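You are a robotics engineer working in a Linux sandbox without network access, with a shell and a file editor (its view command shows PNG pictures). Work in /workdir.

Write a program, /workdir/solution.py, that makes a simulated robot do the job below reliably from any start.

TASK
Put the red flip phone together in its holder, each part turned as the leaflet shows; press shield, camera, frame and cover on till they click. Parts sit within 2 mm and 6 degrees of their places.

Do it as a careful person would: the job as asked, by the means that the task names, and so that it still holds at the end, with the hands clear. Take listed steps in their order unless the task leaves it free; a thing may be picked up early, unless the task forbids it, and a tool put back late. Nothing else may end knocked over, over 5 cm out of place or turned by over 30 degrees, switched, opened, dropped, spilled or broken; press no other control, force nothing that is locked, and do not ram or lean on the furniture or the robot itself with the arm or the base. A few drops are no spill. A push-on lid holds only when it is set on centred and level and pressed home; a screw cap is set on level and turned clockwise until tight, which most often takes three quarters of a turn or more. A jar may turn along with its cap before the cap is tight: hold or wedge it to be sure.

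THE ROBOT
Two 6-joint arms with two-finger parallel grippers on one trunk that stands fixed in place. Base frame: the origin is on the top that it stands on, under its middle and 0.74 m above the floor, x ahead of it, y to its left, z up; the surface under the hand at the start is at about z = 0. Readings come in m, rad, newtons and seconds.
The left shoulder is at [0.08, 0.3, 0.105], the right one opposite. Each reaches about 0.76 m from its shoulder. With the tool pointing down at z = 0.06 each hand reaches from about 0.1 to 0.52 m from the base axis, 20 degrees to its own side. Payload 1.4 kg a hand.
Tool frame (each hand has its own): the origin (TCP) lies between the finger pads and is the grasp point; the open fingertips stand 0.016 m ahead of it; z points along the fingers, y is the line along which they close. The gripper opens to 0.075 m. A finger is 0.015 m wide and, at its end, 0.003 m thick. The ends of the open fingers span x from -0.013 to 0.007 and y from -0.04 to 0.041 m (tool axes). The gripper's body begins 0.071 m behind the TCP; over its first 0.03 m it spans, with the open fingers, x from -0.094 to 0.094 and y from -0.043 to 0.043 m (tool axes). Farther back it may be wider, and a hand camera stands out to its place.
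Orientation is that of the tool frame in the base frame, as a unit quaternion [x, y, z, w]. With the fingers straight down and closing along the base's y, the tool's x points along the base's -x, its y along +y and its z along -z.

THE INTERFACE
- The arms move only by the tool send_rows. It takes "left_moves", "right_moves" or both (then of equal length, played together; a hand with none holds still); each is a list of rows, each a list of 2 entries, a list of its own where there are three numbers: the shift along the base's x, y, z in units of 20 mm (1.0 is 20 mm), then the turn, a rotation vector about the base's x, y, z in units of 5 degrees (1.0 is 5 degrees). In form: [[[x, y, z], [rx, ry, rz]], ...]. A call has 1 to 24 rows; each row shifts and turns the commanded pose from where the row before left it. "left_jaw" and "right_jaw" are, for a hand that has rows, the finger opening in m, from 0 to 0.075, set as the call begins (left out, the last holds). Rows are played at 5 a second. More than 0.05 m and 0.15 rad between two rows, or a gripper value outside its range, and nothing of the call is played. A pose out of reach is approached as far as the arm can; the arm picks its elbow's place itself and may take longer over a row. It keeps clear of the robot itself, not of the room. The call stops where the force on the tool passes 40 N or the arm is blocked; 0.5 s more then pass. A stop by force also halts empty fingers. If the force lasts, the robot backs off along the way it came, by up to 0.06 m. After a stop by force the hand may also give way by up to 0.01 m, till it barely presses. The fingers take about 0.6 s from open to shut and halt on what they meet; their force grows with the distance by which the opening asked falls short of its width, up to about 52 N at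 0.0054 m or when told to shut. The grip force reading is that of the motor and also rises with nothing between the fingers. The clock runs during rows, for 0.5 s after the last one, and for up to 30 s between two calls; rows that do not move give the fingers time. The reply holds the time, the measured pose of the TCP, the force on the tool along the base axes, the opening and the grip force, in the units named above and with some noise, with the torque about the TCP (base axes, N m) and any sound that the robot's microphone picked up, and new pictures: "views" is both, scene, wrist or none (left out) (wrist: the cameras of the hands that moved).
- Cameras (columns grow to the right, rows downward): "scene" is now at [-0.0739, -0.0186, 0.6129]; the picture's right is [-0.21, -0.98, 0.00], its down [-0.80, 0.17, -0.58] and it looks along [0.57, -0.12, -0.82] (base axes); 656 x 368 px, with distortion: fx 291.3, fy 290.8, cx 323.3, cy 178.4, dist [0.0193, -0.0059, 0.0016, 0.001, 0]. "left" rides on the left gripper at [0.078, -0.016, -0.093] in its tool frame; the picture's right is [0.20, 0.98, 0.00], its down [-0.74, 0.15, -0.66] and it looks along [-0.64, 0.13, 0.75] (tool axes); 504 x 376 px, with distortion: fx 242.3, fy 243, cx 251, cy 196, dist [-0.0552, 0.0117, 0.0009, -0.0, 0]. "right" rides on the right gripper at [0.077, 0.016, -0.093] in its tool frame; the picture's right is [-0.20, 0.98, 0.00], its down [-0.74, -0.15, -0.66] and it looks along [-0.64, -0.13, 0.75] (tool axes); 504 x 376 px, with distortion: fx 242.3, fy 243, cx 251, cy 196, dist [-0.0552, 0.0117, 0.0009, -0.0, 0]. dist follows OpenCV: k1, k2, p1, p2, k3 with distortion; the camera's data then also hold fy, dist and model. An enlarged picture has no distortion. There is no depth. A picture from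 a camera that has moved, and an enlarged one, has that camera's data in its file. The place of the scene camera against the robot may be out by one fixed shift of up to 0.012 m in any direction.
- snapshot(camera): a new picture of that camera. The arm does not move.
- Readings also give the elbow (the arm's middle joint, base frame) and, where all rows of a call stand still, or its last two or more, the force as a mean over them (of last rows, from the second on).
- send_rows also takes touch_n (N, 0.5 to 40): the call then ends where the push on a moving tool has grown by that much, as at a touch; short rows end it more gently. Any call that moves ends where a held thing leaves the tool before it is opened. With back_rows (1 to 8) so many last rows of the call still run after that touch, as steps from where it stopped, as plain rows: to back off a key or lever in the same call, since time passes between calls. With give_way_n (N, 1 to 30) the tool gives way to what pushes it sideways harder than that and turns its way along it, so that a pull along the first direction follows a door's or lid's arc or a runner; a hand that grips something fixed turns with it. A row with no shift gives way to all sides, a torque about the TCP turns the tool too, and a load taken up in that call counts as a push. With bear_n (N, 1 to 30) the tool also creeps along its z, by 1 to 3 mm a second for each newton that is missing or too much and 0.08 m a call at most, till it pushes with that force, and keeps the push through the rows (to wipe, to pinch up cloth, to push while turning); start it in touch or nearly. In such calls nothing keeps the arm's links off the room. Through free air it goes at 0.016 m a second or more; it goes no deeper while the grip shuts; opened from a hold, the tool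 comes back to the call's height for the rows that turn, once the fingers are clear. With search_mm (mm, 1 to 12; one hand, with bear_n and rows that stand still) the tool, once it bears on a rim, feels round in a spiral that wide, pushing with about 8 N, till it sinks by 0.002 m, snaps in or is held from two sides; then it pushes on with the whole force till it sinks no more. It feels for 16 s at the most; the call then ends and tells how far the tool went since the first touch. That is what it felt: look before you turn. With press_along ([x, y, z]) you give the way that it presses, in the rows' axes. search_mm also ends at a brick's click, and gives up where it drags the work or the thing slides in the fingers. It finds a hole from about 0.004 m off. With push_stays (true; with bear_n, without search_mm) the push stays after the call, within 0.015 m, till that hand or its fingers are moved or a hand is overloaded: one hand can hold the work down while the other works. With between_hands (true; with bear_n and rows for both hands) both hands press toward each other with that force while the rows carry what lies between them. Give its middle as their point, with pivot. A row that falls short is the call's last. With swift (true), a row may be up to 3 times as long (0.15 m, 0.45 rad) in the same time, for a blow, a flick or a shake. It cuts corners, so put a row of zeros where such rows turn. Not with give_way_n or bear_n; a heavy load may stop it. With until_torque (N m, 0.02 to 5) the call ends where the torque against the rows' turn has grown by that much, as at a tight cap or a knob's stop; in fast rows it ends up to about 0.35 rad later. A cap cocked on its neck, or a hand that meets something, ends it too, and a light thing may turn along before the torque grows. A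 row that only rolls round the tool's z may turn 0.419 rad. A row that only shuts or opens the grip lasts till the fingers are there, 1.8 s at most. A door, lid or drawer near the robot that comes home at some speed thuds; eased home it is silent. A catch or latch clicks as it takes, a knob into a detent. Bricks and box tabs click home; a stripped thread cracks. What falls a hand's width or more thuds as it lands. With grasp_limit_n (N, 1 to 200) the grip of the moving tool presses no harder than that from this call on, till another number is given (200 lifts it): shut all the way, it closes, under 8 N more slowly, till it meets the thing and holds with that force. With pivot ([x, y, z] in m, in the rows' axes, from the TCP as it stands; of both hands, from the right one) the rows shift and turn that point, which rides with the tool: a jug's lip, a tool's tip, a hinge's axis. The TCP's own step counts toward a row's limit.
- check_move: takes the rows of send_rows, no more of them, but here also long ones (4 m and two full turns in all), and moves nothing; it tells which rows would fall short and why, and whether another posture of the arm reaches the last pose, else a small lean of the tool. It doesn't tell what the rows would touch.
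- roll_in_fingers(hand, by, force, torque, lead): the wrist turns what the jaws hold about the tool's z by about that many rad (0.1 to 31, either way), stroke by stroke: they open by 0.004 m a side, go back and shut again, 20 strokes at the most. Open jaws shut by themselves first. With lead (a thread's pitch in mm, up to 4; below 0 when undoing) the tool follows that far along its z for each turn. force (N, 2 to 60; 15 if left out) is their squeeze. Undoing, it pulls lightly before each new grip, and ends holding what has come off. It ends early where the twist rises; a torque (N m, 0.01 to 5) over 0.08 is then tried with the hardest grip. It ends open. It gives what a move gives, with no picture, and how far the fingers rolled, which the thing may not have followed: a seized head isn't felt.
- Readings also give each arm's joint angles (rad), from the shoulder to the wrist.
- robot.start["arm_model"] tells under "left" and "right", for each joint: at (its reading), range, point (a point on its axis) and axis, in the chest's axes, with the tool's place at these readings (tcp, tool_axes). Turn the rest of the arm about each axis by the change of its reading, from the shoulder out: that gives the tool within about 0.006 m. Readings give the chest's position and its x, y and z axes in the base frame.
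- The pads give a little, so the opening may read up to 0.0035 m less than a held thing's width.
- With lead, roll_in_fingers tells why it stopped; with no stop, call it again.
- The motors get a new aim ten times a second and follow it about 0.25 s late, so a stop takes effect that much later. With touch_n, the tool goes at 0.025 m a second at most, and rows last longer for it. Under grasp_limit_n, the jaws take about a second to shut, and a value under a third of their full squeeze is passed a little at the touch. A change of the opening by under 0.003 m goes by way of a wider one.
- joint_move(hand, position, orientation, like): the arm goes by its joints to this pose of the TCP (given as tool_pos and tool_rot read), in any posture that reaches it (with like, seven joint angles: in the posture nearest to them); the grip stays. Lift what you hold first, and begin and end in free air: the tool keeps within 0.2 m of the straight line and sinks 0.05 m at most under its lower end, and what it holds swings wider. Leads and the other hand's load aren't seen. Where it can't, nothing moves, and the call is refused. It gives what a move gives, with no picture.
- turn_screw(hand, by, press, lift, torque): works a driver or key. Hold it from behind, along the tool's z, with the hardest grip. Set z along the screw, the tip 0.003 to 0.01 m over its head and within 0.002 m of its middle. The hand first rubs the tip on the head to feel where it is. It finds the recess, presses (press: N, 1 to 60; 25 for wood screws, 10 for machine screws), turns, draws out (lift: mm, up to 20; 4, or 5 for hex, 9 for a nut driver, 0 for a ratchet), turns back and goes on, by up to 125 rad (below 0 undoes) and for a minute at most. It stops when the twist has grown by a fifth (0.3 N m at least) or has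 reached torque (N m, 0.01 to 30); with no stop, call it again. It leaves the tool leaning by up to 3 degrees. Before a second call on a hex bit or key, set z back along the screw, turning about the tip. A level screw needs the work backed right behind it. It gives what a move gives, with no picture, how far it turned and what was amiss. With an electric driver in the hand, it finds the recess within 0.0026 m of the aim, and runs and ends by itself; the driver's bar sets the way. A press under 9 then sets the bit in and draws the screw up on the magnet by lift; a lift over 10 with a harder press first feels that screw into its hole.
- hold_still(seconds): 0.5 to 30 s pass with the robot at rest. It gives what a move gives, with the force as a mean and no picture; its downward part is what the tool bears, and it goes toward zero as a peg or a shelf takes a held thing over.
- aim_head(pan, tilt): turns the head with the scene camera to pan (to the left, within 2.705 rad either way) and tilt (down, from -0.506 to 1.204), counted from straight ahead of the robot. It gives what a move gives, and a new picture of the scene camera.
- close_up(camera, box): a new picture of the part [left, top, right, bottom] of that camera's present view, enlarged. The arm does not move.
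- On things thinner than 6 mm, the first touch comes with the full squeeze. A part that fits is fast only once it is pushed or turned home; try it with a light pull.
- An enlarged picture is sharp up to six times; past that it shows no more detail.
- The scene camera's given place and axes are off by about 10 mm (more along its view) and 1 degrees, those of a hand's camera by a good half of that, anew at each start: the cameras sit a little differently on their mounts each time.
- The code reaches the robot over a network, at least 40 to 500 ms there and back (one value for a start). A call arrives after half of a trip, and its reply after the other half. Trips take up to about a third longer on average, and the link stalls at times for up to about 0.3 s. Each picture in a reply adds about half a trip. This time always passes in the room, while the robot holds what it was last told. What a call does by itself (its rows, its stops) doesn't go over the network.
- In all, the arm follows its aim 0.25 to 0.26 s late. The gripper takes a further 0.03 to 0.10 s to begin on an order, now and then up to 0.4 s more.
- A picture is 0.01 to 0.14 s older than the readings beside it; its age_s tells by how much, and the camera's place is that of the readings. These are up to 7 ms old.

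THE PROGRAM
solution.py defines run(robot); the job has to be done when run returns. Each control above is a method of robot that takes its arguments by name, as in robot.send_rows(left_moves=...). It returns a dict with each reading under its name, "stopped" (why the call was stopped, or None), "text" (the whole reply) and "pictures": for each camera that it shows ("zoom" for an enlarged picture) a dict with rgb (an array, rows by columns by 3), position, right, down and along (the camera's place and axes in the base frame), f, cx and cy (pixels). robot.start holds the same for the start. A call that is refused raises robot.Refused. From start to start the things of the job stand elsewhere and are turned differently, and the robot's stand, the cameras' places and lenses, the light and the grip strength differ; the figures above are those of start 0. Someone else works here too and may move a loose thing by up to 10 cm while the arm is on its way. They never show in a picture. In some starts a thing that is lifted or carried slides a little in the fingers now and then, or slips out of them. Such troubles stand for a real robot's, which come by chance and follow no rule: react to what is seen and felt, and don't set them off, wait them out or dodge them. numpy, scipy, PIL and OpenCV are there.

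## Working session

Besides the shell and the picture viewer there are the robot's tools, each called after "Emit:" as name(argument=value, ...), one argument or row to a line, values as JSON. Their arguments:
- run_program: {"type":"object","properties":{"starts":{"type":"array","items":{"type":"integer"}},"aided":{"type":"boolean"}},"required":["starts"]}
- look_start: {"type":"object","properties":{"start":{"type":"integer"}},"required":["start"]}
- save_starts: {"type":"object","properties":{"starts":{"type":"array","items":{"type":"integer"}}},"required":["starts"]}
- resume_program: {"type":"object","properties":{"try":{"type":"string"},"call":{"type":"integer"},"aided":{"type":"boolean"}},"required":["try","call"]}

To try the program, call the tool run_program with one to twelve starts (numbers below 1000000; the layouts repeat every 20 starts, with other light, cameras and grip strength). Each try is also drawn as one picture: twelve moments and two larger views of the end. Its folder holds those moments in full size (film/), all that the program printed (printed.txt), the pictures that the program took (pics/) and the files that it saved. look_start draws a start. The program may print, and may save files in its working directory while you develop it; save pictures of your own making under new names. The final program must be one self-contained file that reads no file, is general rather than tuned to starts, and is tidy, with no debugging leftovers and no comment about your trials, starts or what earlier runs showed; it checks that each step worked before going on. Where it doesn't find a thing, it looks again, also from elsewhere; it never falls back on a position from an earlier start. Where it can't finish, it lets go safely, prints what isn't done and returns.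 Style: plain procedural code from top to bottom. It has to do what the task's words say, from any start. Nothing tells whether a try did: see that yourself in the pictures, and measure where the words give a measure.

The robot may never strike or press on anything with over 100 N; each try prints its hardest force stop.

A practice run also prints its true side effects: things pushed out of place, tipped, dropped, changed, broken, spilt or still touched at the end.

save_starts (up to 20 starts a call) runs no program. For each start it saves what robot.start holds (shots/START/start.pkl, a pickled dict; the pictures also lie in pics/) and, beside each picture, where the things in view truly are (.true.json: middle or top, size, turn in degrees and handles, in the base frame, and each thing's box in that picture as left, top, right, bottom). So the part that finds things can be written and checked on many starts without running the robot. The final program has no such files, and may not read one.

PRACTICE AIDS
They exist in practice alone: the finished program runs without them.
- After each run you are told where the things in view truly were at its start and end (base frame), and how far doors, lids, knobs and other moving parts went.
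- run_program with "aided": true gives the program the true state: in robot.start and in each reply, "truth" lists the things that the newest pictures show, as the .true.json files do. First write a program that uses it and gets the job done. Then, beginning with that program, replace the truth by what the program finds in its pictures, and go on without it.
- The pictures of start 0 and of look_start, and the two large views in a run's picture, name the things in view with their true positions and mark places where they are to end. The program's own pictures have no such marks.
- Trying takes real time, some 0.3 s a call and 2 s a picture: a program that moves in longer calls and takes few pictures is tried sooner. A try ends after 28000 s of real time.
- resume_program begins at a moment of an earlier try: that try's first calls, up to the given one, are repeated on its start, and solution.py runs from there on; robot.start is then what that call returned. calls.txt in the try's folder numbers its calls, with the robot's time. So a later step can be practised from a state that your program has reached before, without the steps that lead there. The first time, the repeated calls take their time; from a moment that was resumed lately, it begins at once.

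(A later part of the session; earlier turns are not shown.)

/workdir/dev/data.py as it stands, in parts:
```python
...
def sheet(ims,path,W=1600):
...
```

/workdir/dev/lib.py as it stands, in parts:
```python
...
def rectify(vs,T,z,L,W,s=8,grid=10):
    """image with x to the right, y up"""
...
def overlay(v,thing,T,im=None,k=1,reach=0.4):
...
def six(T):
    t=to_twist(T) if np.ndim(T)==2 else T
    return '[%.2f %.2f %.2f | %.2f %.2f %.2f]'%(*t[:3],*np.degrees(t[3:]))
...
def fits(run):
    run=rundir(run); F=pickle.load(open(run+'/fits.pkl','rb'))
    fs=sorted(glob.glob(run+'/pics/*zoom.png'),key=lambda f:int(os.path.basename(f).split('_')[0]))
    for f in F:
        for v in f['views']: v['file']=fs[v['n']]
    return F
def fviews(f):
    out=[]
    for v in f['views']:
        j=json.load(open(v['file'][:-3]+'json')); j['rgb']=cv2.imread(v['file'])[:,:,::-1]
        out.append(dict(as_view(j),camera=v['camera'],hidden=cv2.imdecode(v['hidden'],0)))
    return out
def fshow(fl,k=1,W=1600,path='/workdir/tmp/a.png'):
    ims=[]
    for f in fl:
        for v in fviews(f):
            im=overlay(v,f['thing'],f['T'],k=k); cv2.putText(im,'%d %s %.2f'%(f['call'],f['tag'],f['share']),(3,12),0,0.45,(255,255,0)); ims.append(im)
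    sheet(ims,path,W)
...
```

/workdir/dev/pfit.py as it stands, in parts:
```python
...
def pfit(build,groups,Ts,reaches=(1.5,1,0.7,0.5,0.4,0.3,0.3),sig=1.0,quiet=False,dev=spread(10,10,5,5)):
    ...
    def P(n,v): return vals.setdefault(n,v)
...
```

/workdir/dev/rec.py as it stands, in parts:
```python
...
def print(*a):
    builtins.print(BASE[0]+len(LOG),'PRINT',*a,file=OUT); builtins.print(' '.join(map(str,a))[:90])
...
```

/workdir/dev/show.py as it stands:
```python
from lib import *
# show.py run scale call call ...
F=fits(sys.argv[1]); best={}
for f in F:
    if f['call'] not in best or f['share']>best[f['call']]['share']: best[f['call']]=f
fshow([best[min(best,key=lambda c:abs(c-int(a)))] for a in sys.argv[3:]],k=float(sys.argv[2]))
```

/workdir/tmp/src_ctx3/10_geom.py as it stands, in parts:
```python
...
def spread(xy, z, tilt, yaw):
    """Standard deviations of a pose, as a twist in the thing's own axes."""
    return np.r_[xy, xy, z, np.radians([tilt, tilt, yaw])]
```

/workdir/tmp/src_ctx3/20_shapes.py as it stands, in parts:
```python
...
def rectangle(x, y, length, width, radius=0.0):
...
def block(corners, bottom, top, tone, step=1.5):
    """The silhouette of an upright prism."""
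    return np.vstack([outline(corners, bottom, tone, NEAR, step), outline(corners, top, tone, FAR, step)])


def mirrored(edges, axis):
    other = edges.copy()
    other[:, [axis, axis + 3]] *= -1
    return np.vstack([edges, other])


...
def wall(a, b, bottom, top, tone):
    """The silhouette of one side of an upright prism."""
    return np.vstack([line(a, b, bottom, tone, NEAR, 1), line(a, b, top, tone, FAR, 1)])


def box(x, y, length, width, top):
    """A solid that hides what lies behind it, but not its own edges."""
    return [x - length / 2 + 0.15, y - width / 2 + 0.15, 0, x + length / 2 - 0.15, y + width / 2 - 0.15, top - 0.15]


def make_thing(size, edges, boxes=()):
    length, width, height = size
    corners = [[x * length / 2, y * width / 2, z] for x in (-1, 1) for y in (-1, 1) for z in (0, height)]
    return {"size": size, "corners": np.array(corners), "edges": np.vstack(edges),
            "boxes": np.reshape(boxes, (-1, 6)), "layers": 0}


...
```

```bash
cd /workdir && cat runs/022_start9/out.txt | cut -c1-260
```

```text
456 held 1.00 [-1.26 0.02 0.53 | -0.07 -4.23 -0.36] 18.90
457   at 674.00 [-0.80 -2.08 27.86 | -1.45 -1.11 0.98] 2.08 Fz-4 s0.73
459 held 0.95 [-1.27 0.02 0.53 | -0.08 -4.09 -0.36] 18.90
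460   at 677.50 [3.24 -0.95 16.77 | -0.15 0.10 -1.15] 3.24 Fz2 s0.69
462 held 0.92 [-1.28 0.02 0.53 | -0.11 -4.06 -0.36] 18.90
463   at 681.10 [0.16 -1.37 3.87 | -0.31 0.78 -0.53] 1.37 Fz2 s0.73
465 held 0.92 [-1.29 0.02 0.54 | -0.12 -4.05 -0.36] 18.90
466 start 684.70 [2.40 0.99 6.35 | -0.20 -0.04 0.16] 2.40 Fz1 s0.72
467    ! send_rows ['the right tool went since the first touch: [-0.0014, 0.0012, 0.0005]']
468 held 0.93 [-1.34 0.02 0.49 | -0.30 0.01 -0.35] 18.90
469 END search 703.00 [2.58 1.33 4.38 | -0.02 -7.32 1.16] 2.58 Fz2 s0.69
471 held 0.93 [-1.41 0.04 0.58 | -0.30 0.16 -0.35] 18.90
472   at 705.20 [-4.53 5.31 12.19 | 0.01 -6.53 1.24] 5.31 Fz-2 s0.67
474 held 0.92 [-1.42 0.04 0.60 | -0.27 0.25 -0.35] 18.90
475   at 708.90 [-5.01 2.65 7.29 | 0.29 1.71 -0.82] 5.01 Fz2 s0.70
477 held 0.92 [-1.44 0.05 0.62 | -0.28 0.28 -0.35] 18.90
478 start 712.50 [-2.62 0.43 6.44 | -0.37 0.29 0.12] 2.62 Fz2 s0.72
484 held 0.92 [-1.44 0.05 0.61 | -0.28 -1.21 -0.35] 18.90
485 bear 717.60 [-3.07 0.39 3.65 | -0.09 1.50 0.19] 3.07 Fz5 s0.71
487 held 0.92 [-1.43 0.03 0.38 | -0.81 -1.59 -0.35] 18.90
488 END wiggle 723.80 [0.90 1.92 3.67 | 0.61 0.96 0.37] 1.92 Fz3 s0.71
490 held 1.00 [-1.39 0.02 0.36 | -0.78 -1.81 -0.35] 18.90
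491   at 726.10 [0.30 1.87 12.65 | 0.50 1.41 0.42] 1.87 Fz-2 s0.71
493 held 0.92 [-1.41 0.02 0.36 | -0.85 -1.62 -0.35] 18.90
494   at 729.70 [-2.56 -2.24 6.16 | -0.39 0.67 0.04] 2.56 Fz1 s0.71
496 held 0.92 [-1.42 0.02 0.37 | -0.84 -1.60 -0.35] 18.90
497 start 733.30 [-0.88 -1.19 5.80 | 0.38 0.11 -0.23] 1.19 Fz2 s0.71
498    ! send_rows ['the right tool went since the first touch: [-0.0009, 0.0013, 0.0001]']
499 held 0.92 [-1.40 0.06 0.18 | 0.16 -3.72 -0.38] 18.90
500 END search 751.60 [-3.43 -1.11 4.22 | -2.21 3.53 0.84] 3.43 Fz6 s0.73
502 held 0.95 [-1.37 0.07 0.16 | 0.29 -3.85 -0.38] 18.90
503   at 753.90 [9.59 8.31 5.97 | -0.45 0.91 1.06] 9.59 Fz-2 s0.69
505 held 0.92 [-1.37 0.06 0.14 | 0.17 -3.77 -0.38] 18.90
506   at 757.40 [0.03 0.58 7.24 | -0.33 1.18 -1.19] 0.58 Fz1 s0.71
508 held 0.92 [-1.36 0.06 0.13 | 0.18 -3.78 -0.38] 18.90
509 start 761.00 [-0.15 0.83 6.34 | -0.20 0.37 -0.66] 0.83 Fz1 s0.72
514 held 0.92 [-1.35 0.05 0.12 | 0.17 -3.79 -0.38] 18.90
515 bear 765.10 [-0.61 0.36 3.99 | -0.01 0.17 -0.61] 0.61 Fz5 s0.72
517 held 0.92 [-1.34 0.06 0.02 | 0.32 -5.20 -0.38] 18.90
518 END wiggle 771.40 [5.06 2.96 4.52 | -0.69 1.05 -0.43] 5.06 Fz-1 s0.72
520 held 0.94 [-1.32 0.05 0.03 | 0.36 -5.34 -0.38] 18.90
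521   at 773.50 [2.92 2.51 11.53 | -0.74 1.47 -0.18] 2.92 Fz-0 s0.72
523 held 0.92 [-1.32 0.06 0.00 | 0.34 -5.24 -0.38] 18.90
524   at 777.10 [-2.84 -0.54 10.06 | -0.22 0.25 0.14] 2.84 Fz1 s0.71
526 held 0.92 [-1.31 0.06 -0.01 | 0.33 -5.25 -0.38] 18.90
527 start 780.70 [-1.11 -0.62 7.52 | 0.32 0.13 -0.28] 1.11 Fz2 s0.73
528    ! send_rows ['the right tool went since the first touch: [0.001, 0.0042, -0.0005]']
529 held 0.92 [-1.30 0.06 -0.01 | 0.31 -5.65 -0.38] 18.90
530 END search 799.00 [-0.96 2.94 3.69 | 0.35 0.92 0.80] 2.94 Fz13 s0.72
532 held 0.94 [-1.28 0.05 -0.01 | 0.35 -5.75 -0.38] 18.90
533   at 801.20 [5.14 7.63 5.89 | 1.17 -0.14 0.87] 7.63 Fz-1 s0.75
535 held 0.93 [-1.28 0.04 -0.01 | 0.30 -5.70 -0.38] 18.90
536   at 804.70 [0.02 0.02 8.92 | -0.06 0.23 -0.84] 0.02 Fz1 s0.73
538 held 0.92 [-1.29 0.04 0.01 | 0.33 -5.72 -0.38] 18.90
539 start 808.30 [1.19 -2.17 5.67 | -0.08 0.14 -0.26] 2.17 Fz0 s0.73
545 held 0.92 [-1.29 0.04 0.01 | 0.32 -5.72 -0.38] 18.90
546 bear 813.20 [1.91 -0.76 4.15 | 0.24 -0.26 -0.18] 1.91 Fz7 s0.71
548 held 0.92 [-1.29 0.04 0.01 | 0.31 -5.73 -0.38] 18.90
549 END wiggle 819.40 [5.64 1.71 3.61 | 0.05 -0.77 -0.07] 5.64 Fz-0 s0.74
551 held 0.94 [-1.29 0.05 0.01 | 0.33 -5.73 -0.38] 18.90
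552   at 821.50 [3.99 0.62 12.75 | -0.21 -0.42 0.08] 3.99 Fz-2 s0.72
554 held 0.92 [-1.29 0.04 0.01 | 0.32 -5.72 -0.38] 18.90
555   at 825.10 [-3.02 0.08 6.71 | -0.55 0.91 -0.05] 3.02 Fz1 s0.72
557 held 0.92 [-1.29 0.04 0.01 | 0.31 -5.72 -0.38] 18.90
558 start 828.60 [-1.24 1.16 5.74 | -0.21 0.30 -0.11] 1.24 Fz0 s0.73
559    ! send_rows ['the right tool went since the first touch: [0.0002, 0.0017, 0.0]']
560 held 0.92 [-1.26 0.04 -0.12 | 0.00 -9.78 -0.35] 18.90
561 END search 847.00 [-1.25 2.75 3.98 | 0.74 4.89 0.67] 2.75 Fz6 s0.73
563 held 0.92 [-1.22 0.03 -0.20 | -0.01 -9.64 -0.35] 18.90
564   at 849.10 [8.82 7.57 8.41 | 1.37 2.80 0.70] 8.82 Fz-2 s0.75
566 held 0.92 [-1.20 0.03 -0.22 | -0.03 -9.64 -0.35] 18.90
567   at 852.70 [-2.18 -5.24 5.74 | -0.59 0.95 -0.75] 5.24 Fz2 s0.70
569 held 0.92 [-1.19 0.02 -0.23 | -0.04 -9.65 -0.35] 18.90
570 start 856.40 [-0.46 -0.60 8.53 | -0.05 -0.31 -0.28] 0.60 Fz1 s0.71
576 held 0.92 [-1.18 0.02 -0.23 | -0.03 -9.66 -0.35] 18.90
577 bear 861.30 [-0.28 -0.49 4.60 | 0.18 -0.46 -0.21] 0.49 Fz6 s0.71
579 held 0.92 [-1.18 0.02 -0.23 | -0.02 -9.66 -0.35] 18.90
580 END wiggle 867.60 [3.55 1.13 4.30 | -0.48 -0.76 -0.07] 3.55 Fz-1 s0.76
```

```bash
cd /workdir; grep -n "snap\|done" runs/020_start13/out.txt runs/020_start9/out.txt | cut -c1-120; awk '$1>=860' runs/020_start13/out.txt | grep -v " held\| touch" | cut -c1-120 | head -50; ls runs/020_start13/state*
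```

```text
runs/020_start13/out.txt:30:64 == done housing wall 160 cpu 20 sim 93.2
runs/020_start13/out.txt:56:107 == done key mat wall 241 cpu 25 sim 146.1
runs/020_start13/out.txt:82:148 == done board wall 317 cpu 28 sim 195.7
runs/020_start13/out.txt:112:202    ! send_rows ['heard: snap']
runs/020_start13/out.txt:116:210 == done shield wall 423 cpu 36 sim 280.4
runs/020_start13/out.txt:175:313    ! send_rows ['heard: snap']
runs/020_start13/out.txt:178:321 == done camera wall 652 cpu 48 sim 427.6
runs/020_start13/out.txt:212:382 == done sim wall 794 cpu 55 sim 508.1
runs/020_start13/out.txt:239:437    ! send_rows ['heard: snap']
runs/020_start13/out.txt:246:454 == done frame wall 931 cpu 78 sim 619.8
runs/020_start13/out.txt:447:931 == done ringer wall 1791 cpu 115 sim 1339.8
runs/020_start13/out.txt:467:965 == done battery wall 1853 cpu 118 sim 1382.6
runs/020_start13/out.txt:490:1005    ! send_rows ['heard: snap']
runs/020_start13/out.txt:493:1012 == done cover wall 1928 cpu 122 sim 1446.1
runs/020_start13/out.txt:494:1013 PRINT all done
runs/020_start9/out.txt:44:84 == done housing wall 198 cpu 20 sim 129.1
runs/020_start9/out.txt:67:123 == done key mat wall 275 cpu 25 sim 184.6
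runs/020_start9/out.txt:90:161 == done board wall 350 cpu 29 sim 237.9
runs/020_start9/out.txt:115:206    ! send_rows ['heard: snap']
runs/020_start9/out.txt:135:255 == done shield wall 518 cpu 39 sim 389.7
runs/020_start9/out.txt:166:308    ! send_rows ['heard: snap']
runs/020_start9/out.txt:169:315 == done camera wall 645 cpu 46 sim 477.9
runs/020_start9/out.txt:216:396 == done sim wall 852 cpu 54 sim 588.1
runs/020_start9/out.txt:240:432    ! send_rows ['heard: snap']
runs/020_start9/out.txt:242:442 == done frame wall 940 cpu 68 sim 650.8
runs/020_start9/out.txt:283:506 == done ringer wall 1078 cpu 73 sim 732.1
runs/020_start9/out.txt:309:548 == done battery wall 1159 cpu 76 sim 787.5
865 result 0.86 [-2.66 -0.55 2.33 | 0.16 14.35 0.00] 2.66
872 nudge 0.00 [8.66 6.55 0.00 | 0.00 0.00 0.00] Fz9 s0.66
873 slid 0.00 [7.47 4.11 -1.52 | -0.76 0.47 0.47] Fz-0 s0.66
880 result 0.86 [-2.12 -0.14 2.26 | 0.15 13.95 0.00] 2.12
891 nudge 0.00 [8.12 1.84 0.00 | 0.00 0.00 0.00] Fz8 s0.69
892 slid 0.00 [7.94 0.67 -0.51 | -0.55 0.22 0.62] Fz-2 s0.69
899 result 0.86 [-1.79 -0.20 2.23 | -0.14 13.69 0.00] 1.79
906 nudge 0.00 [7.79 2.62 0.00 | 0.00 0.00 0.00] Fz3 s0.68
907 slid 0.00 [10.16 0.44 1.32 | -0.67 -0.57 0.72] Fz-0 s0.68
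914 result 0.86 [-1.83 -0.21 2.28 | 0.20 13.71 0.00] 1.83
923 nudge 0.00 [7.83 2.70 0.00 | 0.00 0.00 0.00] Fz6 s0.71
924 slid 0.00 [8.04 -0.10 -0.29 | -0.44 -0.13 0.75] Fz-1 s0.71
931 result 0.87 [0.28 -0.22 0.13 | 0.12 0.91 -0.00] 0.28
931 == done ringer wall 1791 cpu 115 sim 1339.8
935 on rest 0.86 [431.72 -302.40 13.22 | -2.61 0.67 1.88] 0.96
935 grasp right 0.00 [-4.00 0.00 2.20 | 0.00 -4.00 0.00]
935 pick 12.70 [-11.52 7.41 -29.36 | -3.08 0.67 0.85] Fz1 s0.96
937 pick 12.70 [-0.11 0.31 -2.93 | -0.59 -0.54 0.62] Fz2 s0.97
937 pick 0.00 [-0.11 0.31 -15.63 | -0.59 -0.54 0.62] Fz2 s0.97
939 pick 0.00 [0.34 0.29 0.32 | -0.04 -0.20 0.50] Fz2 s0.95
940 shut 33.20 [4.21 0.31 -2.17 | -0.03 3.81 0.50] Fz2 s0.95
945 set 6.00 [-0.44 3.09 29.86 | -2.60 -0.27 0.87] 3.50 Fz-2 s0.75
948 set 6.00 [-0.80 -5.86 9.27 | -1.06 0.12 -0.76] 6.20 Fz1 s0.70
951 set 6.00 [1.52 -1.02 16.28 | -0.29 0.44 -0.54] 1.68 Fz1 s0.73
954 set 6.00 [0.73 -0.41 5.46 | 0.02 -0.06 -0.36] 0.84 Fz0 s0.76
957 set 6.00 [0.09 -0.24 5.36 | -0.04 -0.02 0.00] 0.24 Fz1 s0.80
965 result 0.66 [0.69 -0.23 -0.63 | -0.28 -0.56 -0.05] 0.70
965 == done battery wall 1853 cpu 118 sim 1382.6
968 on rest 1.00 [290.49 349.93 12.70 | 1.27 0.75 5.92] 1.00
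968 grasp left 0.00 [-4.00 0.00 0.80 | 0.00 -4.00 0.00]
968 pick 11.00 [-9.83 -4.06 -33.03 | 1.35 0.48 0.68] Fz2 s1.00
970 pick 11.00 [-2.49 0.78 0.97 | -0.29 0.02 0.39] Fz2 s0.93
970 pick 0.00 [-2.49 0.78 -10.03 | -0.29 0.02 0.39] Fz2 s0.93
972 pick 0.00 [-1.09 -0.40 -0.05 | 0.18 0.00 0.01] Fz2 s0.93
973 shut 51.70 [2.81 -0.28 -1.05 | 0.18 3.98 0.00] Fz-0 s0.93
978 set 2.30 [0.32 -3.47 30.29 | -0.79 0.09 -0.52] 3.96 Fz-3 s0.75
981 set 2.30 [-1.00 4.82 12.27 | 0.75 -0.04 -0.16] 4.97 Fz1 s0.78
984 set 2.30 [-0.02 0.29 14.07 | -0.08 -0.16 -0.35] 0.61 Fz2 s0.74
987 set 2.32 [-0.43 -0.13 3.12 | 0.14 0.06 0.07] 0.46 Fz3 s0.69
990 set 2.37 [-0.37 -0.10 2.29 | -0.00 0.27 -0.03] 0.38 Fz2 s0.71
998 result 0.67 [-0.32 0.77 -2.32 | -3.22 0.60 -0.16] 0.97
1005    ! send_rows ['heard: snap']
1005 press 1.00 [-0.26 0.93 3.48 | -0.23 -14.89 -0.16] Fz8 s0.85
1012 result 0.70 [0.23 0.96 -2.94 | -2.73 0.20 -0.21] 1.18
1012 == done cover wall 1928 cpu 122 sim 1446.1
1013 PRINT all done
runs/020_start13/state_101.pkl
runs/020_start13/state_107.pkl
runs/020_start13/state_116.pkl
runs/020_start13/state_142.pkl
runs/020_start13/state_148.pkl
runs/020_start13/state_163.pkl
runs/020_start13/state_17.pkl
runs/020_start13/state_186.pkl
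runs/020_start13/state_210.pkl
runs/020_start13/state_222.pkl
runs/020_start13/state_275.pkl
runs/020_start13/state_315.pkl
runs/020_start13/state_321.pkl
runs/020_start13/state_332.pkl
runs/020_start13/state_358.pkl
runs/020_start13/state_37.pkl
runs/020_start13/state_382.pkl
runs/020_start13/state_414.pkl
runs/020_start13/state_426.pkl
runs/020_start13/state_447.pkl
runs/020_start13/state_454.pkl
runs/020_start13/state_466.pkl
runs/020_start13/state_492.pkl
runs/020_start13/state_533.pkl
runs/020_start13/state_58.pkl
runs/020_start13/state_627.pkl
runs/020_start13/state_64.pkl
runs/020_start13/state_663.pkl
runs/020_start13/state_676.pkl
runs/020_start13/state_75.pkl
runs/020_start13/state_805.pkl
runs/020_start13/state_825.pkl
runs/020_start13/state_931.pkl
runs/020_start13/state_942.pkl
runs/020_start13/state_959.pkl
runs/020_start13/state_965.pkl
runs/020_start13/state_975.pkl
runs/020_start13/state_992.pkl
```

```bash
cd /workdir/dev && cat lib.py && python3 show.py 020_start13 1.2 1012
```

```text
import sys,glob; sys.path.insert(0,'/workdir/dev')
from data import *
for f in sorted(glob.glob('/workdir/src/*.py')): exec(open(f).read())
np.set_printoptions(precision=2,suppress=True,linewidth=200)
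def rectify(vs,T,z,L,W,s=8,grid=10):
    """image with x to the right, y up"""
    xs=np.arange(-L/2,L/2,1/s); ys=np.arange(W/2,-W/2,-1/s)
    X=np.stack(np.broadcast_arrays(xs[None],ys[:,None],z),-1); out=np.zeros(X.shape,np.uint8)
    for v in vs:
        uv=pixels(v,apply(inv(v['camera'])@T,X)); h,w=v['hidden'].shape
        ok=(uv>0).all(2)&(uv[...,0]<w-1)&(uv[...,1]<h-1)
        out[ok]=sample(v['image'],uv)[ok]
    if grid:
        for x in np.arange(-200,200,grid):
            if abs(x)<L/2: cv2.putText(out,str(x),(int((x+L/2)*s)-6,10),0,0.35,(255,255,0))
            if abs(x)<W/2: cv2.putText(out,str(x),(0,int((W/2-x)*s)+3),0,0.35,(255,255,0))
            for y in np.arange(-200,200,grid): cv2.drawMarker(out,(int(round((x+L/2)*s)),int(round((W/2-y)*s))),(0,255,0),cv2.MARKER_CROSS,5)
    return out
def overlay(v,thing,T,im=None,k=1,reach=0.4):
    if im is None:
        im=v['image'].copy(); im[v['hidden']>0]=im[v['hidden']>0]*0.8+[40,0,40]
        im=cv2.resize(im.clip(0,255).astype(np.uint8),None,fx=k,fy=k,interpolation=cv2.INTER_CUBIC)
    e=visible(v,thing,T)
    if len(e):
        f,n,ok,sc=match_edges(v,e,T,reach); err,_=edge_errors(v,e,T,f,n)
        uv=pixels(v,apply(inv(v['camera'])@T,e[:,:3]))
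        for p,o,r,s in zip(uv,ok,err,sc):
            cv2.circle(im,tuple(np.round(((p+0.5)*k-0.5)*16).astype(int).tolist()),14,(0,255,0) if o and abs(r)<max(1,0.2*s) else (255,0,255),-1,cv2.LINE_AA,4)
    return im
TRUE0={'housing':pose(221.3,80,0,-95),'mat':pose(397,161,13,-9),'board':pose(410,240,13,-9),'sim':pose(376,-192,13,1),'ringer':pose(377,-242,13,1),'battery':pose(378,-301,13,1),'shield':pose(374,-99,13,1),'camera':pose(375,-147,13,1),'frame':pose(123,-116,0,224),'cover':pose(423,323,13,-9),'holder':pose(370,30,0,0),'wide':pose(410,240,0,-9),'narrow':pose(376,-203,0,1)}
LONG={'housing':'flip phone housing','mat':'key mat','board':'circuit board','sim':'sim card','ringer':'ringer','battery':'flat battery','shield':'shield can','camera':'camera module','frame':'middle frame','cover':'battery cover','holder':'holder','wide':'wide parts rest','narrow':'narrow parts rest'}
def model_views():
    V=views(load(6)); V={k:v for k,v in V.items() if not k.startswith(('flip','holder/left'))}
    V.update({k:v for k,v in views(load(7)).items() if not k.startswith(('step','fing','own','flip phone housing/right'))})
    return {k:[as_view(p) for p in v if 'dist' not in p] for k,v in V.items()}

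def load_survey(run):
    v=pickle.load(open(run+'/survey.pkl','rb')); v['image']=cv2.imread(run+'/survey.png')[:,:,::-1].astype(np.float32); v['hidden']=np.zeros(v['image'].shape[:2],np.uint8); return v
def six(T):
    t=to_twist(T) if np.ndim(T)==2 else T
    return '[%.2f %.2f %.2f | %.2f %.2f %.2f]'%(*t[:3],*np.degrees(t[3:]))
def rundir(run): return run if '/' in str(run) else sorted(glob.glob('/workdir/runs/%s*'%(('%03d_'%int(run)) if str(run).isdigit() else run)))[0]
def fits(run):
    run=rundir(run); F=pickle.load(open(run+'/fits.pkl','rb'))
    fs=sorted(glob.glob(run+'/pics/*zoom.png'),key=lambda f:int(os.path.basename(f).split('_')[0]))
    for f in F:
        for v in f['views']: v['file']=fs[v['n']]
    return F
def fviews(f):
    out=[]
    for v in f['views']:
        j=json.load(open(v['file'][:-3]+'json')); j['rgb']=cv2.imread(v['file'])[:,:,::-1]
        out.append(dict(as_view(j),camera=v['camera'],hidden=cv2.imdecode(v['hidden'],0)))
    return out
def fshow(fl,k=1,W=1600,path='/workdir/tmp/a.png'):
    ims=[]
    for f in fl:
        for v in fviews(f):
            im=overlay(v,f['thing'],f['T'],k=k); cv2.putText(im,'%d %s %.2f'%(f['call'],f['tag'],f['share']),(3,12),0,0.45,(255,255,0)); ims.append(im)
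    sheet(ims,path,W)
def mask_fingers(v,eye,opening):
    v['hidden'][:]=0
    for side in (1, -1):
        for sections in zip(FINGER, FINGER[1:]):
            hide(v, apply(inv(eye), [[x, side * (opening / 2 + y), z] for z, x0, x1, t in sections for x in (x0, x1) for y in (0, t)]), 0.5)
```

View /workdir/tmp/a.png

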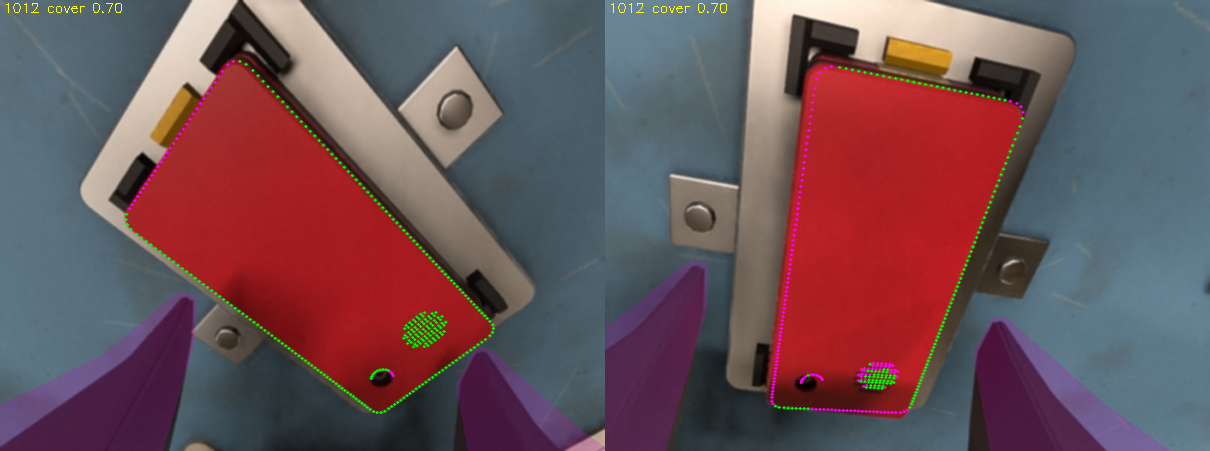

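```bash
cd /workdir/dev && cat > t1.py <<'E'
from lib import *
F=fits('020_start13')
sel=[f for f in F if f['call'] in (1008,1011,436,987) and f['thing']['size'][0]==117]
for f in [f for f in F if (f['call']>975 or 425<f['call']<455) and f['thing']['size'][0]==117]: print(f['call'],'%.2f'%f['share'],six(f['T']),six(f['guess']))
fshow(sel,k=1.2,W=1250)
E
python3 t1.py
```

```text
428 0.70 [372.12 27.35 1.86 | 1.61 -0.56 -0.45] [372.01 29.71 2.24 | -0.00 0.00 0.30]
429 0.83 [371.54 25.54 2.00 | -0.01 0.04 -0.32] [371.55 25.71 2.00 | 0.00 -0.00 -0.45]
431 0.59 [375.28 30.73 1.37 | -0.93 0.06 -0.22] [375.17 29.28 2.00 | 0.00 -0.00 -0.45]
432 0.82 [375.18 31.19 1.91 | 0.05 0.04 -0.26] [375.33 31.56 1.48 | -0.00 0.00 -0.22]
435 0.43 [375.93 30.10 2.13 | 0.96 0.28 0.21] [375.33 31.56 1.48 | -0.00 0.00 -0.22]
436 0.90 [382.50 27.92 -8.35 | -2.18 -2.95 0.58] [387.90 24.31 -12.52 | -0.00 0.00 -0.22]
438 0.57 [378.69 29.35 -6.35 | 0.91 -0.08 0.23] [379.96 29.78 -7.66 | -0.00 -0.00 0.58]
440 0.57 [377.46 29.49 -5.86 | 0.16 0.23 0.83] [378.64 28.75 -6.29 | 0.00 -0.00 0.23]
442 0.61 [372.20 31.43 1.10 | 1.01 2.56 -0.30] [369.21 29.27 -5.96 | 0.00 0.00 2.83]
444 0.69 [372.81 32.45 -1.38 | 2.40 2.38 -0.56] [374.77 33.76 -6.01 | -0.00 0.00 -1.68]
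446 0.75 [375.45 30.11 -1.54 | 0.37 -0.12 -0.55] [382.46 31.09 -2.63 | 0.00 0.00 -2.56]
449 0.45 [371.57 25.45 1.84 | -0.14 0.00 -0.55] [371.32 25.12 -1.13 | 0.00 0.00 -0.39]
450 0.29 [359.52 8.01 -21.62 | 11.92 3.67 -2.94] [356.79 4.82 -22.13 | 0.00 0.00 -0.39]
451 0.82 [371.82 25.33 1.89 | 0.02 0.00 -0.44] [371.57 25.59 1.84 | -0.00 0.00 -0.55]
453 0.73 [374.34 29.33 1.56 | -0.88 -0.01 -0.39] [371.59 27.99 1.84 | -0.00 0.00 -0.55]
454 0.80 [374.28 30.13 1.91 | 0.03 0.04 -0.41] [374.33 30.12 1.58 | -0.00 -0.00 -0.39]
978 0.75 [375.65 29.53 0.86 | -0.65 -0.03 -0.16] [375.01 30.15 1.50 | -0.00 0.00 -0.14]
981 0.78 [375.26 30.13 1.70 | 0.22 -0.14 -0.11] [375.63 30.18 0.89 | -0.00 -0.00 -0.16]
984 0.74 [375.05 29.83 1.31 | -0.09 -0.14 -0.21] [375.16 27.59 1.70 | 0.00 -0.00 -2.11]
987 0.69 [374.98 29.77 1.27 | -0.55 0.05 -0.10] [374.95 29.89 1.30 | -0.00 -0.00 -0.21]
990 0.71 [375.02 30.16 0.82 | 0.05 0.12 -0.12] [375.01 30.06 1.27 | -0.00 0.00 -0.10]
994 0.67 [372.25 27.22 5.58 | 3.81 -0.42 -0.68] [371.47 25.34 0.82 | 0.00 0.00 -0.12]
995 0.43 [372.24 23.58 5.72 | 0.01 -0.02 -0.75] [371.84 23.64 5.85 | 0.00 -0.00 -0.68]
997 0.67 [375.99 27.65 3.03 | -7.01 -1.91 -0.26] [375.50 28.39 5.85 | 0.00 -0.00 -0.68]
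998 0.47 [374.31 33.83 3.71 | -0.02 0.00 -0.37] [374.36 33.71 3.74 | -0.02 -0.01 -0.26]
1001 0.53 [365.15 31.99 1.63 | 4.11 2.18 0.49] [367.15 31.34 3.74 | -0.02 -0.00 1.74]
1002 0.87 [374.19 32.29 1.67 | 3.47 1.91 0.27] [379.75 30.08 -10.26 | -0.02 -0.01 -0.26]
1004 0.85 [375.44 29.77 2.03 | -0.30 0.01 0.12] [375.54 29.84 1.94 | 0.00 0.00 0.27]
1008 0.72 [372.13 26.93 4.19 | 2.50 0.03 -0.57] [371.85 25.14 2.03 | -0.00 0.00 -1.88]
1009 0.65 [372.28 24.36 4.40 | 0.04 0.00 -0.52] [372.14 24.54 4.32 | 0.00 0.00 -0.57]
1011 0.78 [375.42 28.85 2.68 | -4.96 -0.87 -0.28] [374.59 29.32 4.32 | 0.00 0.00 -0.57]
1012 0.69 [374.70 33.11 3.29 | 0.01 -0.00 -0.34] [374.67 33.19 3.21 | -0.01 -0.00 -0.28]
```

View /workdir/tmp/a.png

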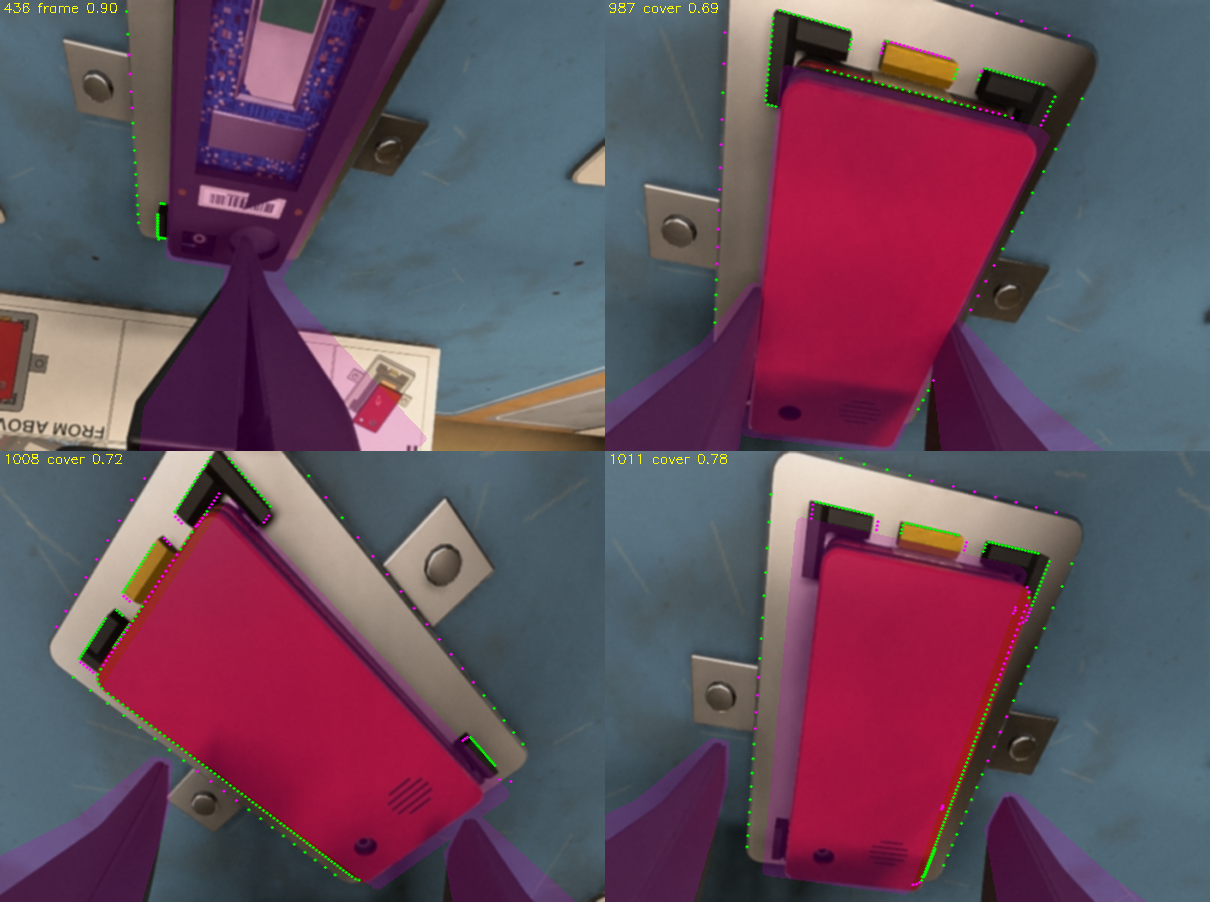

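```bash
cd /workdir/dev && cat pfit.py m3.py && cat > t1.py <<'E'
from lib import *
ims=[]
for run,calls in (('020_start13',(144,147)),('020_start9',(157,160))):
    F=fits(run)
    for c in calls:
        f=[f for f in F if f['call']==c and f['thing']['size'][0]==117][0]; print(c,f['share'])
        ims.append(rectify(fviews(f),f['T'],9,160,150,s=4))
sheet(ims,'/workdir/tmp/a.png',1300)
E
python3 t1.py
```

```text
from lib import *
def mos(vs):
    return as_view(mosaic([dict(rgb=v['image'].astype(np.uint8),f=v['f'],cx=v['centre'][0],cy=v['centre'][1],position=v['camera'][:3,3]/1000,right=v['camera'][:3,0],down=v['camera'][:3,1],along=v['camera'][:3,2]) for v in vs]))
def pfit(build,groups,Ts,reaches=(1.5,1,0.7,0.5,0.4,0.3,0.3),sig=1.0,quiet=False,dev=spread(10,10,5,5)):
    vals={}
    def P(n,v): return vals.setdefault(n,v)
    build(P); names=list(vals); init=dict(vals); n=len(names); G=list(Ts); Ts=list(Ts)
    for reach in reaches:
        th=build(P); E=th['edges']; D=[]
        for k in names:
            for eps in (1e-4,-1e-4):
                vals[k]+=eps; E2=build(P)['edges']; vals[k]-=eps
                if len(E2)==len(E): break
            D.append((E2[:,:3]-E[:,:3])/eps)
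        D=np.array(D); th2=dict(th,edges=np.c_[E,np.arange(len(E))])
        H=np.zeros((n+6*len(Ts),)*2); g=np.zeros(len(H)); st=[]
        for i,vs in enumerate(groups):
            Ts[i],sh,_=fit(vs,th,Ts[i],dev,reach); rr=[]
            for v in vs:
                e=visible(v,th2,Ts[i])
                if not len(e): continue
                f,nr,ok,sc=match_edges(v,e,Ts[i],reach); err,J=edge_errors(v,e,Ts[i],f,nr)
                w=ok*np.maximum(1-(err/np.maximum(1.3*reach*sc,1.5))**2,0)**2/0.5**2
                A=np.zeros((len(e),len(H))); A[:,:n]=np.einsum('knc,nc->nk',D[:,e[:,11].astype(int)],J[:,:3]); A[:,n+6*i:n+6*i+6]=J
                H+=A.T@(A*w[:,None]); g+=A.T@(w*err); rr+=list(np.abs(err/sc)[ok])
            st.append('%.2f/%.3f'%(sh,np.median(rr) if rr else 9))
            H[n+6*i:n+6*i+6,n+6*i:n+6*i+6]+=np.diag(1/dev**2)
        H[:n,:n]+=np.eye(n)/sig**2; g[:n]+=np.array([init[k]-vals[k] for k in names])/sig**2
        d=np.linalg.solve(H,g); C=np.sqrt(np.diag(np.linalg.inv(H)))
        for j,k in enumerate(names): vals[k]+=d[j]
        for i in range(len(Ts)): Ts[i]=Ts[i]@from_twist(d[n+6*i:n+6*i+6])
    if not quiet:
        print('  ',' '.join(st)); print('  ',' '.join('%s=%.2f%s'%(k,vals[k],'(%.2f)'%c if c>0.05 else '') for k,c in zip(names,C)))
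    return build(P),Ts,vals
from d19 import *
from pfit import pfit
for rest,(L,W) in (('narrow rest',(60,240)),('wide rest',(120,222))):
    DD=[d for d in D if d['rest']==rest]
    def build(P):
        base=make_thing((L,W,13),[block(rectangle(0,0,P('L',L),P('W',W) if rest=='wide rest' else W,P('r',5.6)),P('z0',1),P('z1',3.5),WARM,step=2)])
        return dict(piled(base,[(SHAPES[n],pose(P('x'+n,0) if n not in('sim','board') else 0,P('y'+n,y),13)) for n,y in RESTS[rest].items()]),layers=0)
    def b2(P):
        t=build(P); t['edges'][:,10]=0; return t
    th,Ts,v=pfit(b2,[[d['wide']] for d in DD],[d['T'] for d in DD],reaches=(2,1.5,1,0.7,0.5,0.5))
    for d,T0 in sorted(zip(DD,Ts),key=lambda a:a[0]['name']):
        n=d['name']; P=T0@pose(v.get('x'+n,0),v['y'+n],13)
        T,s,_=track(d['near'],SHAPES[n],P,spread(3,3,0.2,2))
        T2,s2,_=track(d['near'],SHAPES[n],P,spread(3,0.001,0.001,2))
        print(n,d['start'],'%.2f'%s,six(inv(P)@T),'%.2f'%s2,(inv(P)@T2)[:2,3])
144 0.7864693446088795
147 0.7158590308370044
157 0.7995444191343963
160 0.654690618762475
```

View /workdir/tmp/a.png

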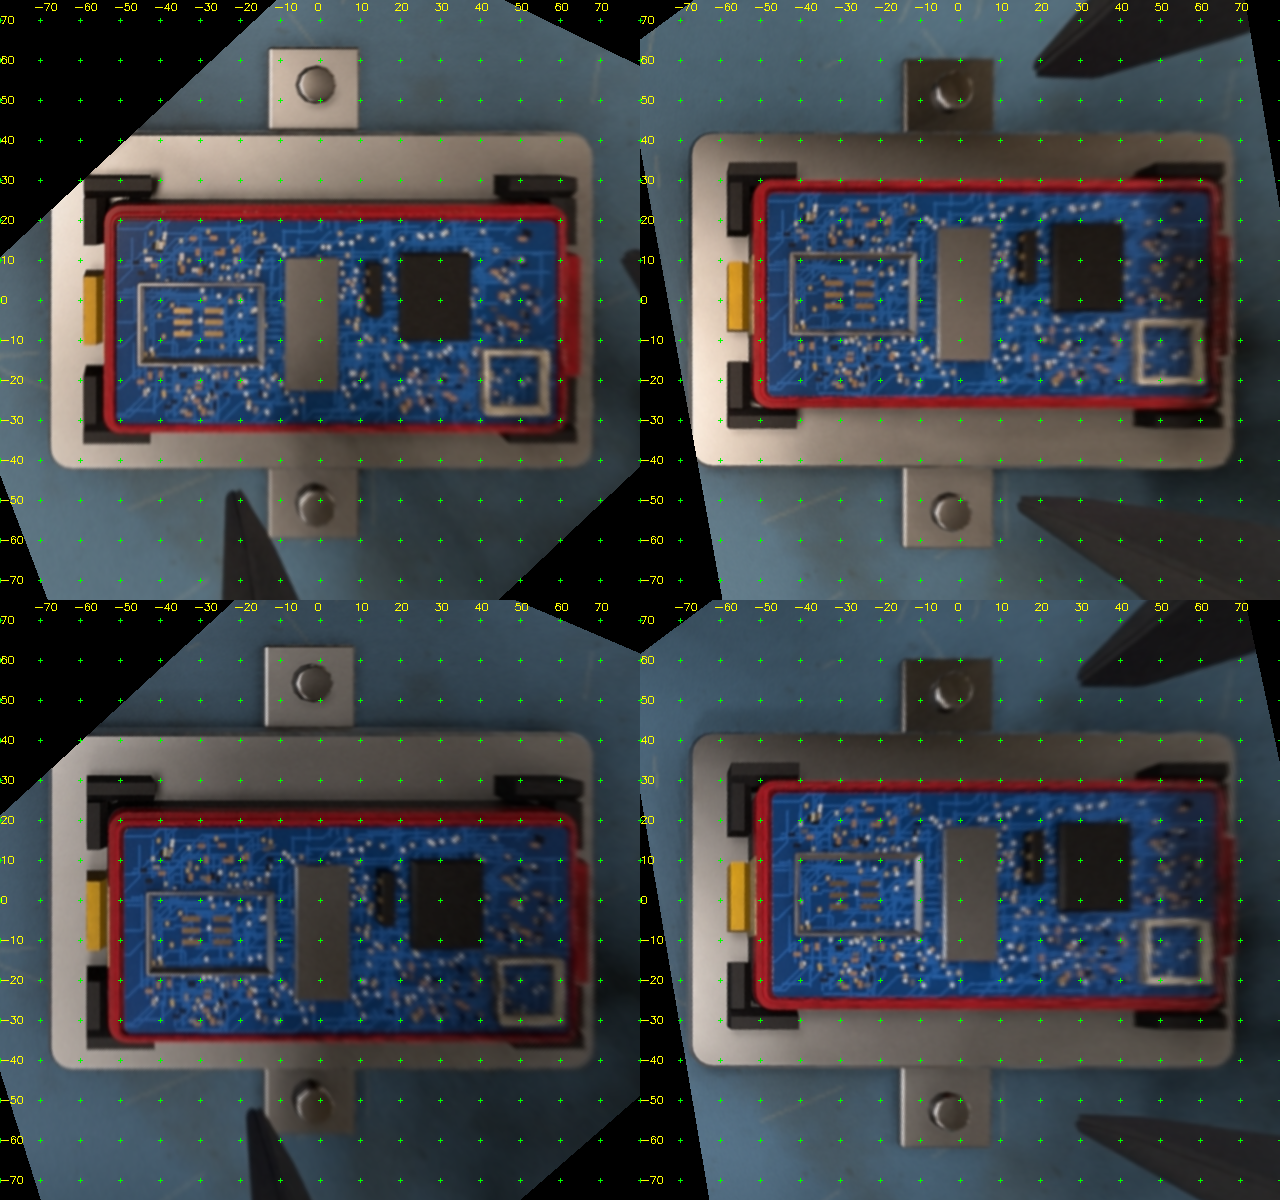

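```bash
cd /workdir/dev && cat > m4.py <<'E'
from lib import *
from pfit import pfit
G=[];Ts=[]
for run in ('020_start13','020_start9','020_start15'):
    F=[f for f in fits(run) if f['thing']['size'][0]==117 and f['share']>0.7 and f['tag'] in('key mat','shield','camera','sim','battery')]
    F=[F[i] for i in np.linspace(0,len(F)-1,14).astype(int)]
    for f in F: G.append(fviews(f)); Ts.append(f['T'])
tone=(0.7,0,-0.7)
def build(P):
    r=rectangle(P('x',0),P('y',0),P('L',136),P('W',84),P('r',5.8))
    a,b=P('a',11),P('b',64)
    z0,z1=P('t0',0),P('t1',3)
    tab=np.vstack([wall((a,47),(a,b),z0,z1,tone),wall((a,b),(-a,b),z0,z1,tone),wall((-a,b),(-a,47),z0,z1,tone)])[::2]
    return make_thing((117,63,22),[block(r,P('z0',7),P('z1',9),tone,3),mirrored(tab,1)],[box(0,0,130,80,8),box(0,0,117,63,17),box(3,0,112,52,30)])
th,T2,v=pfit(build,G,Ts,reaches=(2,1.5,1,0.7,0.5,0.5),sig=3,dev=spread(0.003,0.003,0.003,0.003))
sheet([overlay(G[i][0],th,T2[i],k=0.85) for i in (0,5,12,16,25,35)],'/workdir/tmp/a.png',1300)
E
python3 m4.py
```

```text
   0.83/0.207 0.78/0.146 0.71/0.197 0.72/0.218 0.05/0.562 0.03/0.661 0.24/0.229 0.77/0.162 0.65/0.246 0.72/0.159 0.56/0.281 0.81/0.117 0.68/0.205 0.66/0.130 0.89/0.133 0.54/0.234 0.78/0.162 0.79/0.110 0.59/0.069 0.00/9.000 0.00/9.000 0.42/0.250 0.61/0.194 0.65/0.257 0.61/0.234 0.00/9.000 0.67/0.137 0.66/0.180 0.80/0.194 0.80/0.194 0.84/0.140 0.86/0.122 0.83/0.153 0.83/0.153 0.83/0.156 0.84/0.156 0.80/0.177 0.80/0.177 0.77/0.155 0.84/0.130 0.62/0.202 0.64/0.114
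   x=0.35 y=-0.09 L=133.73(0.05) W=83.00 r=3.88 a=11.70 b=63.83 t0=1.95 t1=2.63 z0=5.84(0.06) z1=9.64
```

View /workdir/tmp/a.png

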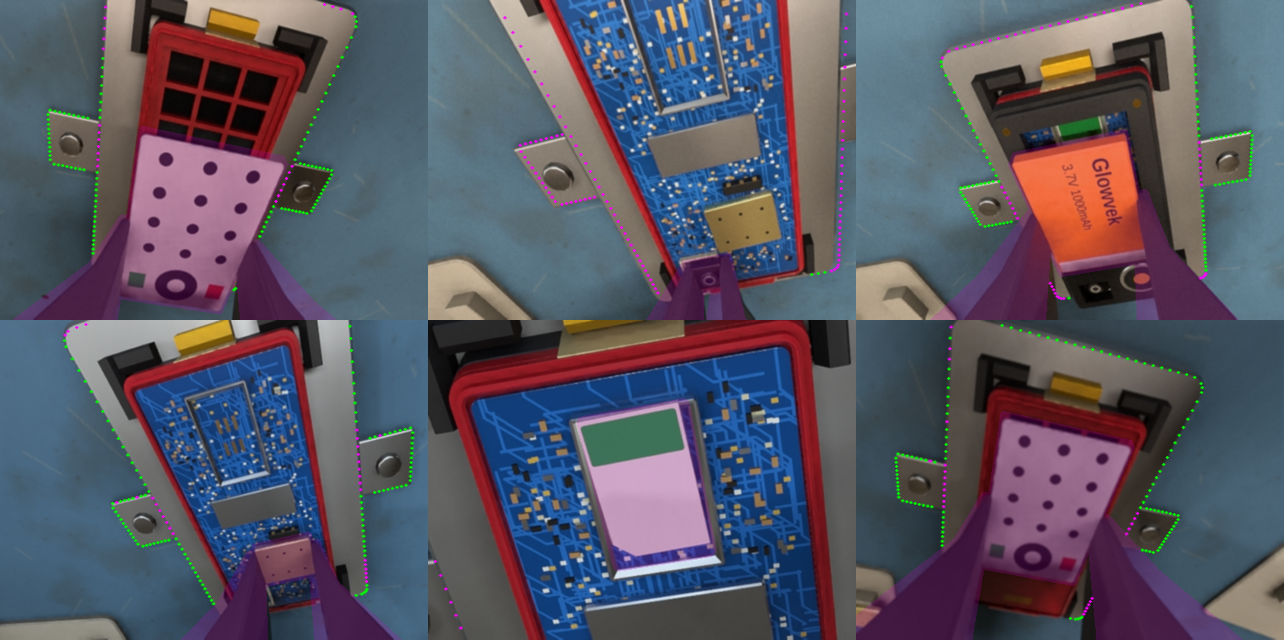

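```bash
cd /workdir/dev && cat > t1.py <<'E'
from lib import *
F=[f for f in fits('020_start13') if f['thing']['size'][0]==117 and f['tag'] in('camera',)]
for f in F[:24]: print(f['call'],'%.2f'%f['share'],six(f['T']),np.round(f['info'][:,:2].ravel(),2))
fshow([F[4],F[0]],k=1.25,W=1300)
E
python3 t1.py
```

```text
225 0.71 [372.38 41.53 4.90 | 1.18 -0.02 1.10] [ 0.    0.05  0.    0.    0.21  0.04 -0.24  0.03]
228 0.71 [371.13 41.35 5.26 | 0.70 -0.08 1.39] [-0.01 -0.03  0.    0.    0.11  0.   -0.07 -0.01]
231 0.71 [371.87 40.48 5.84 | 0.17 0.02 1.26] [-0.   -0.02  0.    0.    0.04 -0.02 -0.   -0.02]
234 0.71 [370.80 41.64 5.22 | 0.48 0.01 1.62] [ 0.01 -0.04  0.    0.    0.04 -0.02  0.01 -0.03]
237 0.71 [371.14 41.28 4.69 | -0.12 -0.22 1.58] [-0.01 -0.02  0.    0.    0.04 -0.01 -0.01 -0.06]
240 0.71 [370.93 41.64 5.16 | -0.22 0.13 1.66] [ 0.    0.02  0.    0.   -0.    0.   -0.01 -0.01]
243 0.71 [371.83 40.95 4.94 | 0.06 -0.05 1.55] [ 0.   -0.    0.    0.   -0.01  0.01  0.01  0.01]
246 0.72 [370.97 41.79 4.61 | 0.18 0.00 1.77] [ 0.   -0.04  0.    0.   -0.03 -0.01 -0.   -0.03]
249 0.72 [371.25 41.52 6.10 | -0.12 0.01 1.63] [ 0.01  0.02  0.    0.   -0.08  0.02 -0.04  0.05]
252 0.70 [370.93 41.54 5.36 | 0.35 -0.00 1.71] [-0.02  0.12  0.    0.    0.05 -0.06 -0.   -0.15]
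255 0.71 [371.33 41.03 5.21 | -0.39 -0.08 1.55] [-0.03  0.01  0.    0.    0.03  0.01  0.   -0.02]
258 0.71 [370.80 41.55 5.17 | 0.14 0.10 1.65] [-0.01 -0.05  0.    0.    0.02 -0.02  0.   -0.02]
261 0.70 [371.19 41.21 4.90 | -0.23 -0.00 1.63] [-0.01  0.    0.    0.    0.02 -0.01  0.02 -0.03]
264 0.68 [370.90 41.44 4.53 | -0.12 0.01 1.65] [-0.01 -0.01  0.    0.   -0.02 -0.   -0.01  0.02]
267 0.68 [371.26 41.15 4.61 | -0.03 0.02 1.68] [-0.01  0.    0.    0.   -0.01  0.01  0.   -0.01]
270 0.71 [371.30 40.45 5.54 | -0.56 -0.20 1.56] [-0.03  0.03  0.    0.    0.02  0.02  0.01  0.04]
273 0.71 [371.29 41.70 5.64 | 0.69 0.14 1.58] [-0.01 -0.06  0.    0.    0.02 -0.01  0.01  0.  ]
277 0.66 [369.28 45.25 4.26 | 0.01 0.15 1.59] [ 0.01  0.43  0.    0.   -0.03 -0.27  0.03 -0.12]
278 0.81 [369.98 45.39 4.14 | -0.06 -0.01 1.62] [ 0.04  0.06  0.    0.   -0.2   0.01  0.   -0.04]
280 0.71 [373.18 38.97 5.08 | -0.42 -0.39 1.30] [-0.04  0.13  0.    0.    0.08 -0.06  0.07 -0.01]
281 0.83 [372.83 39.13 5.49 | -0.04 -0.01 1.35] [ 0.02 -0.02  0.    0.   -0.18 -0.02  0.06  0.02]
284 0.76 [371.31 40.33 7.17 | -1.51 0.91 0.87] [-0.05  0.18  0.    0.    0.14  0.16 -0.07  0.15]
286 0.77 [372.21 41.08 6.45 | -0.22 -0.29 0.85] [-0.02  0.07  0.    0.    0.1   0.06 -0.09  0.06]
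288 0.77 [372.47 40.33 6.61 | 0.14 0.09 0.71] [ 0.01  0.04  0.    0.    0.01  0.05 -0.07  0.09]
```

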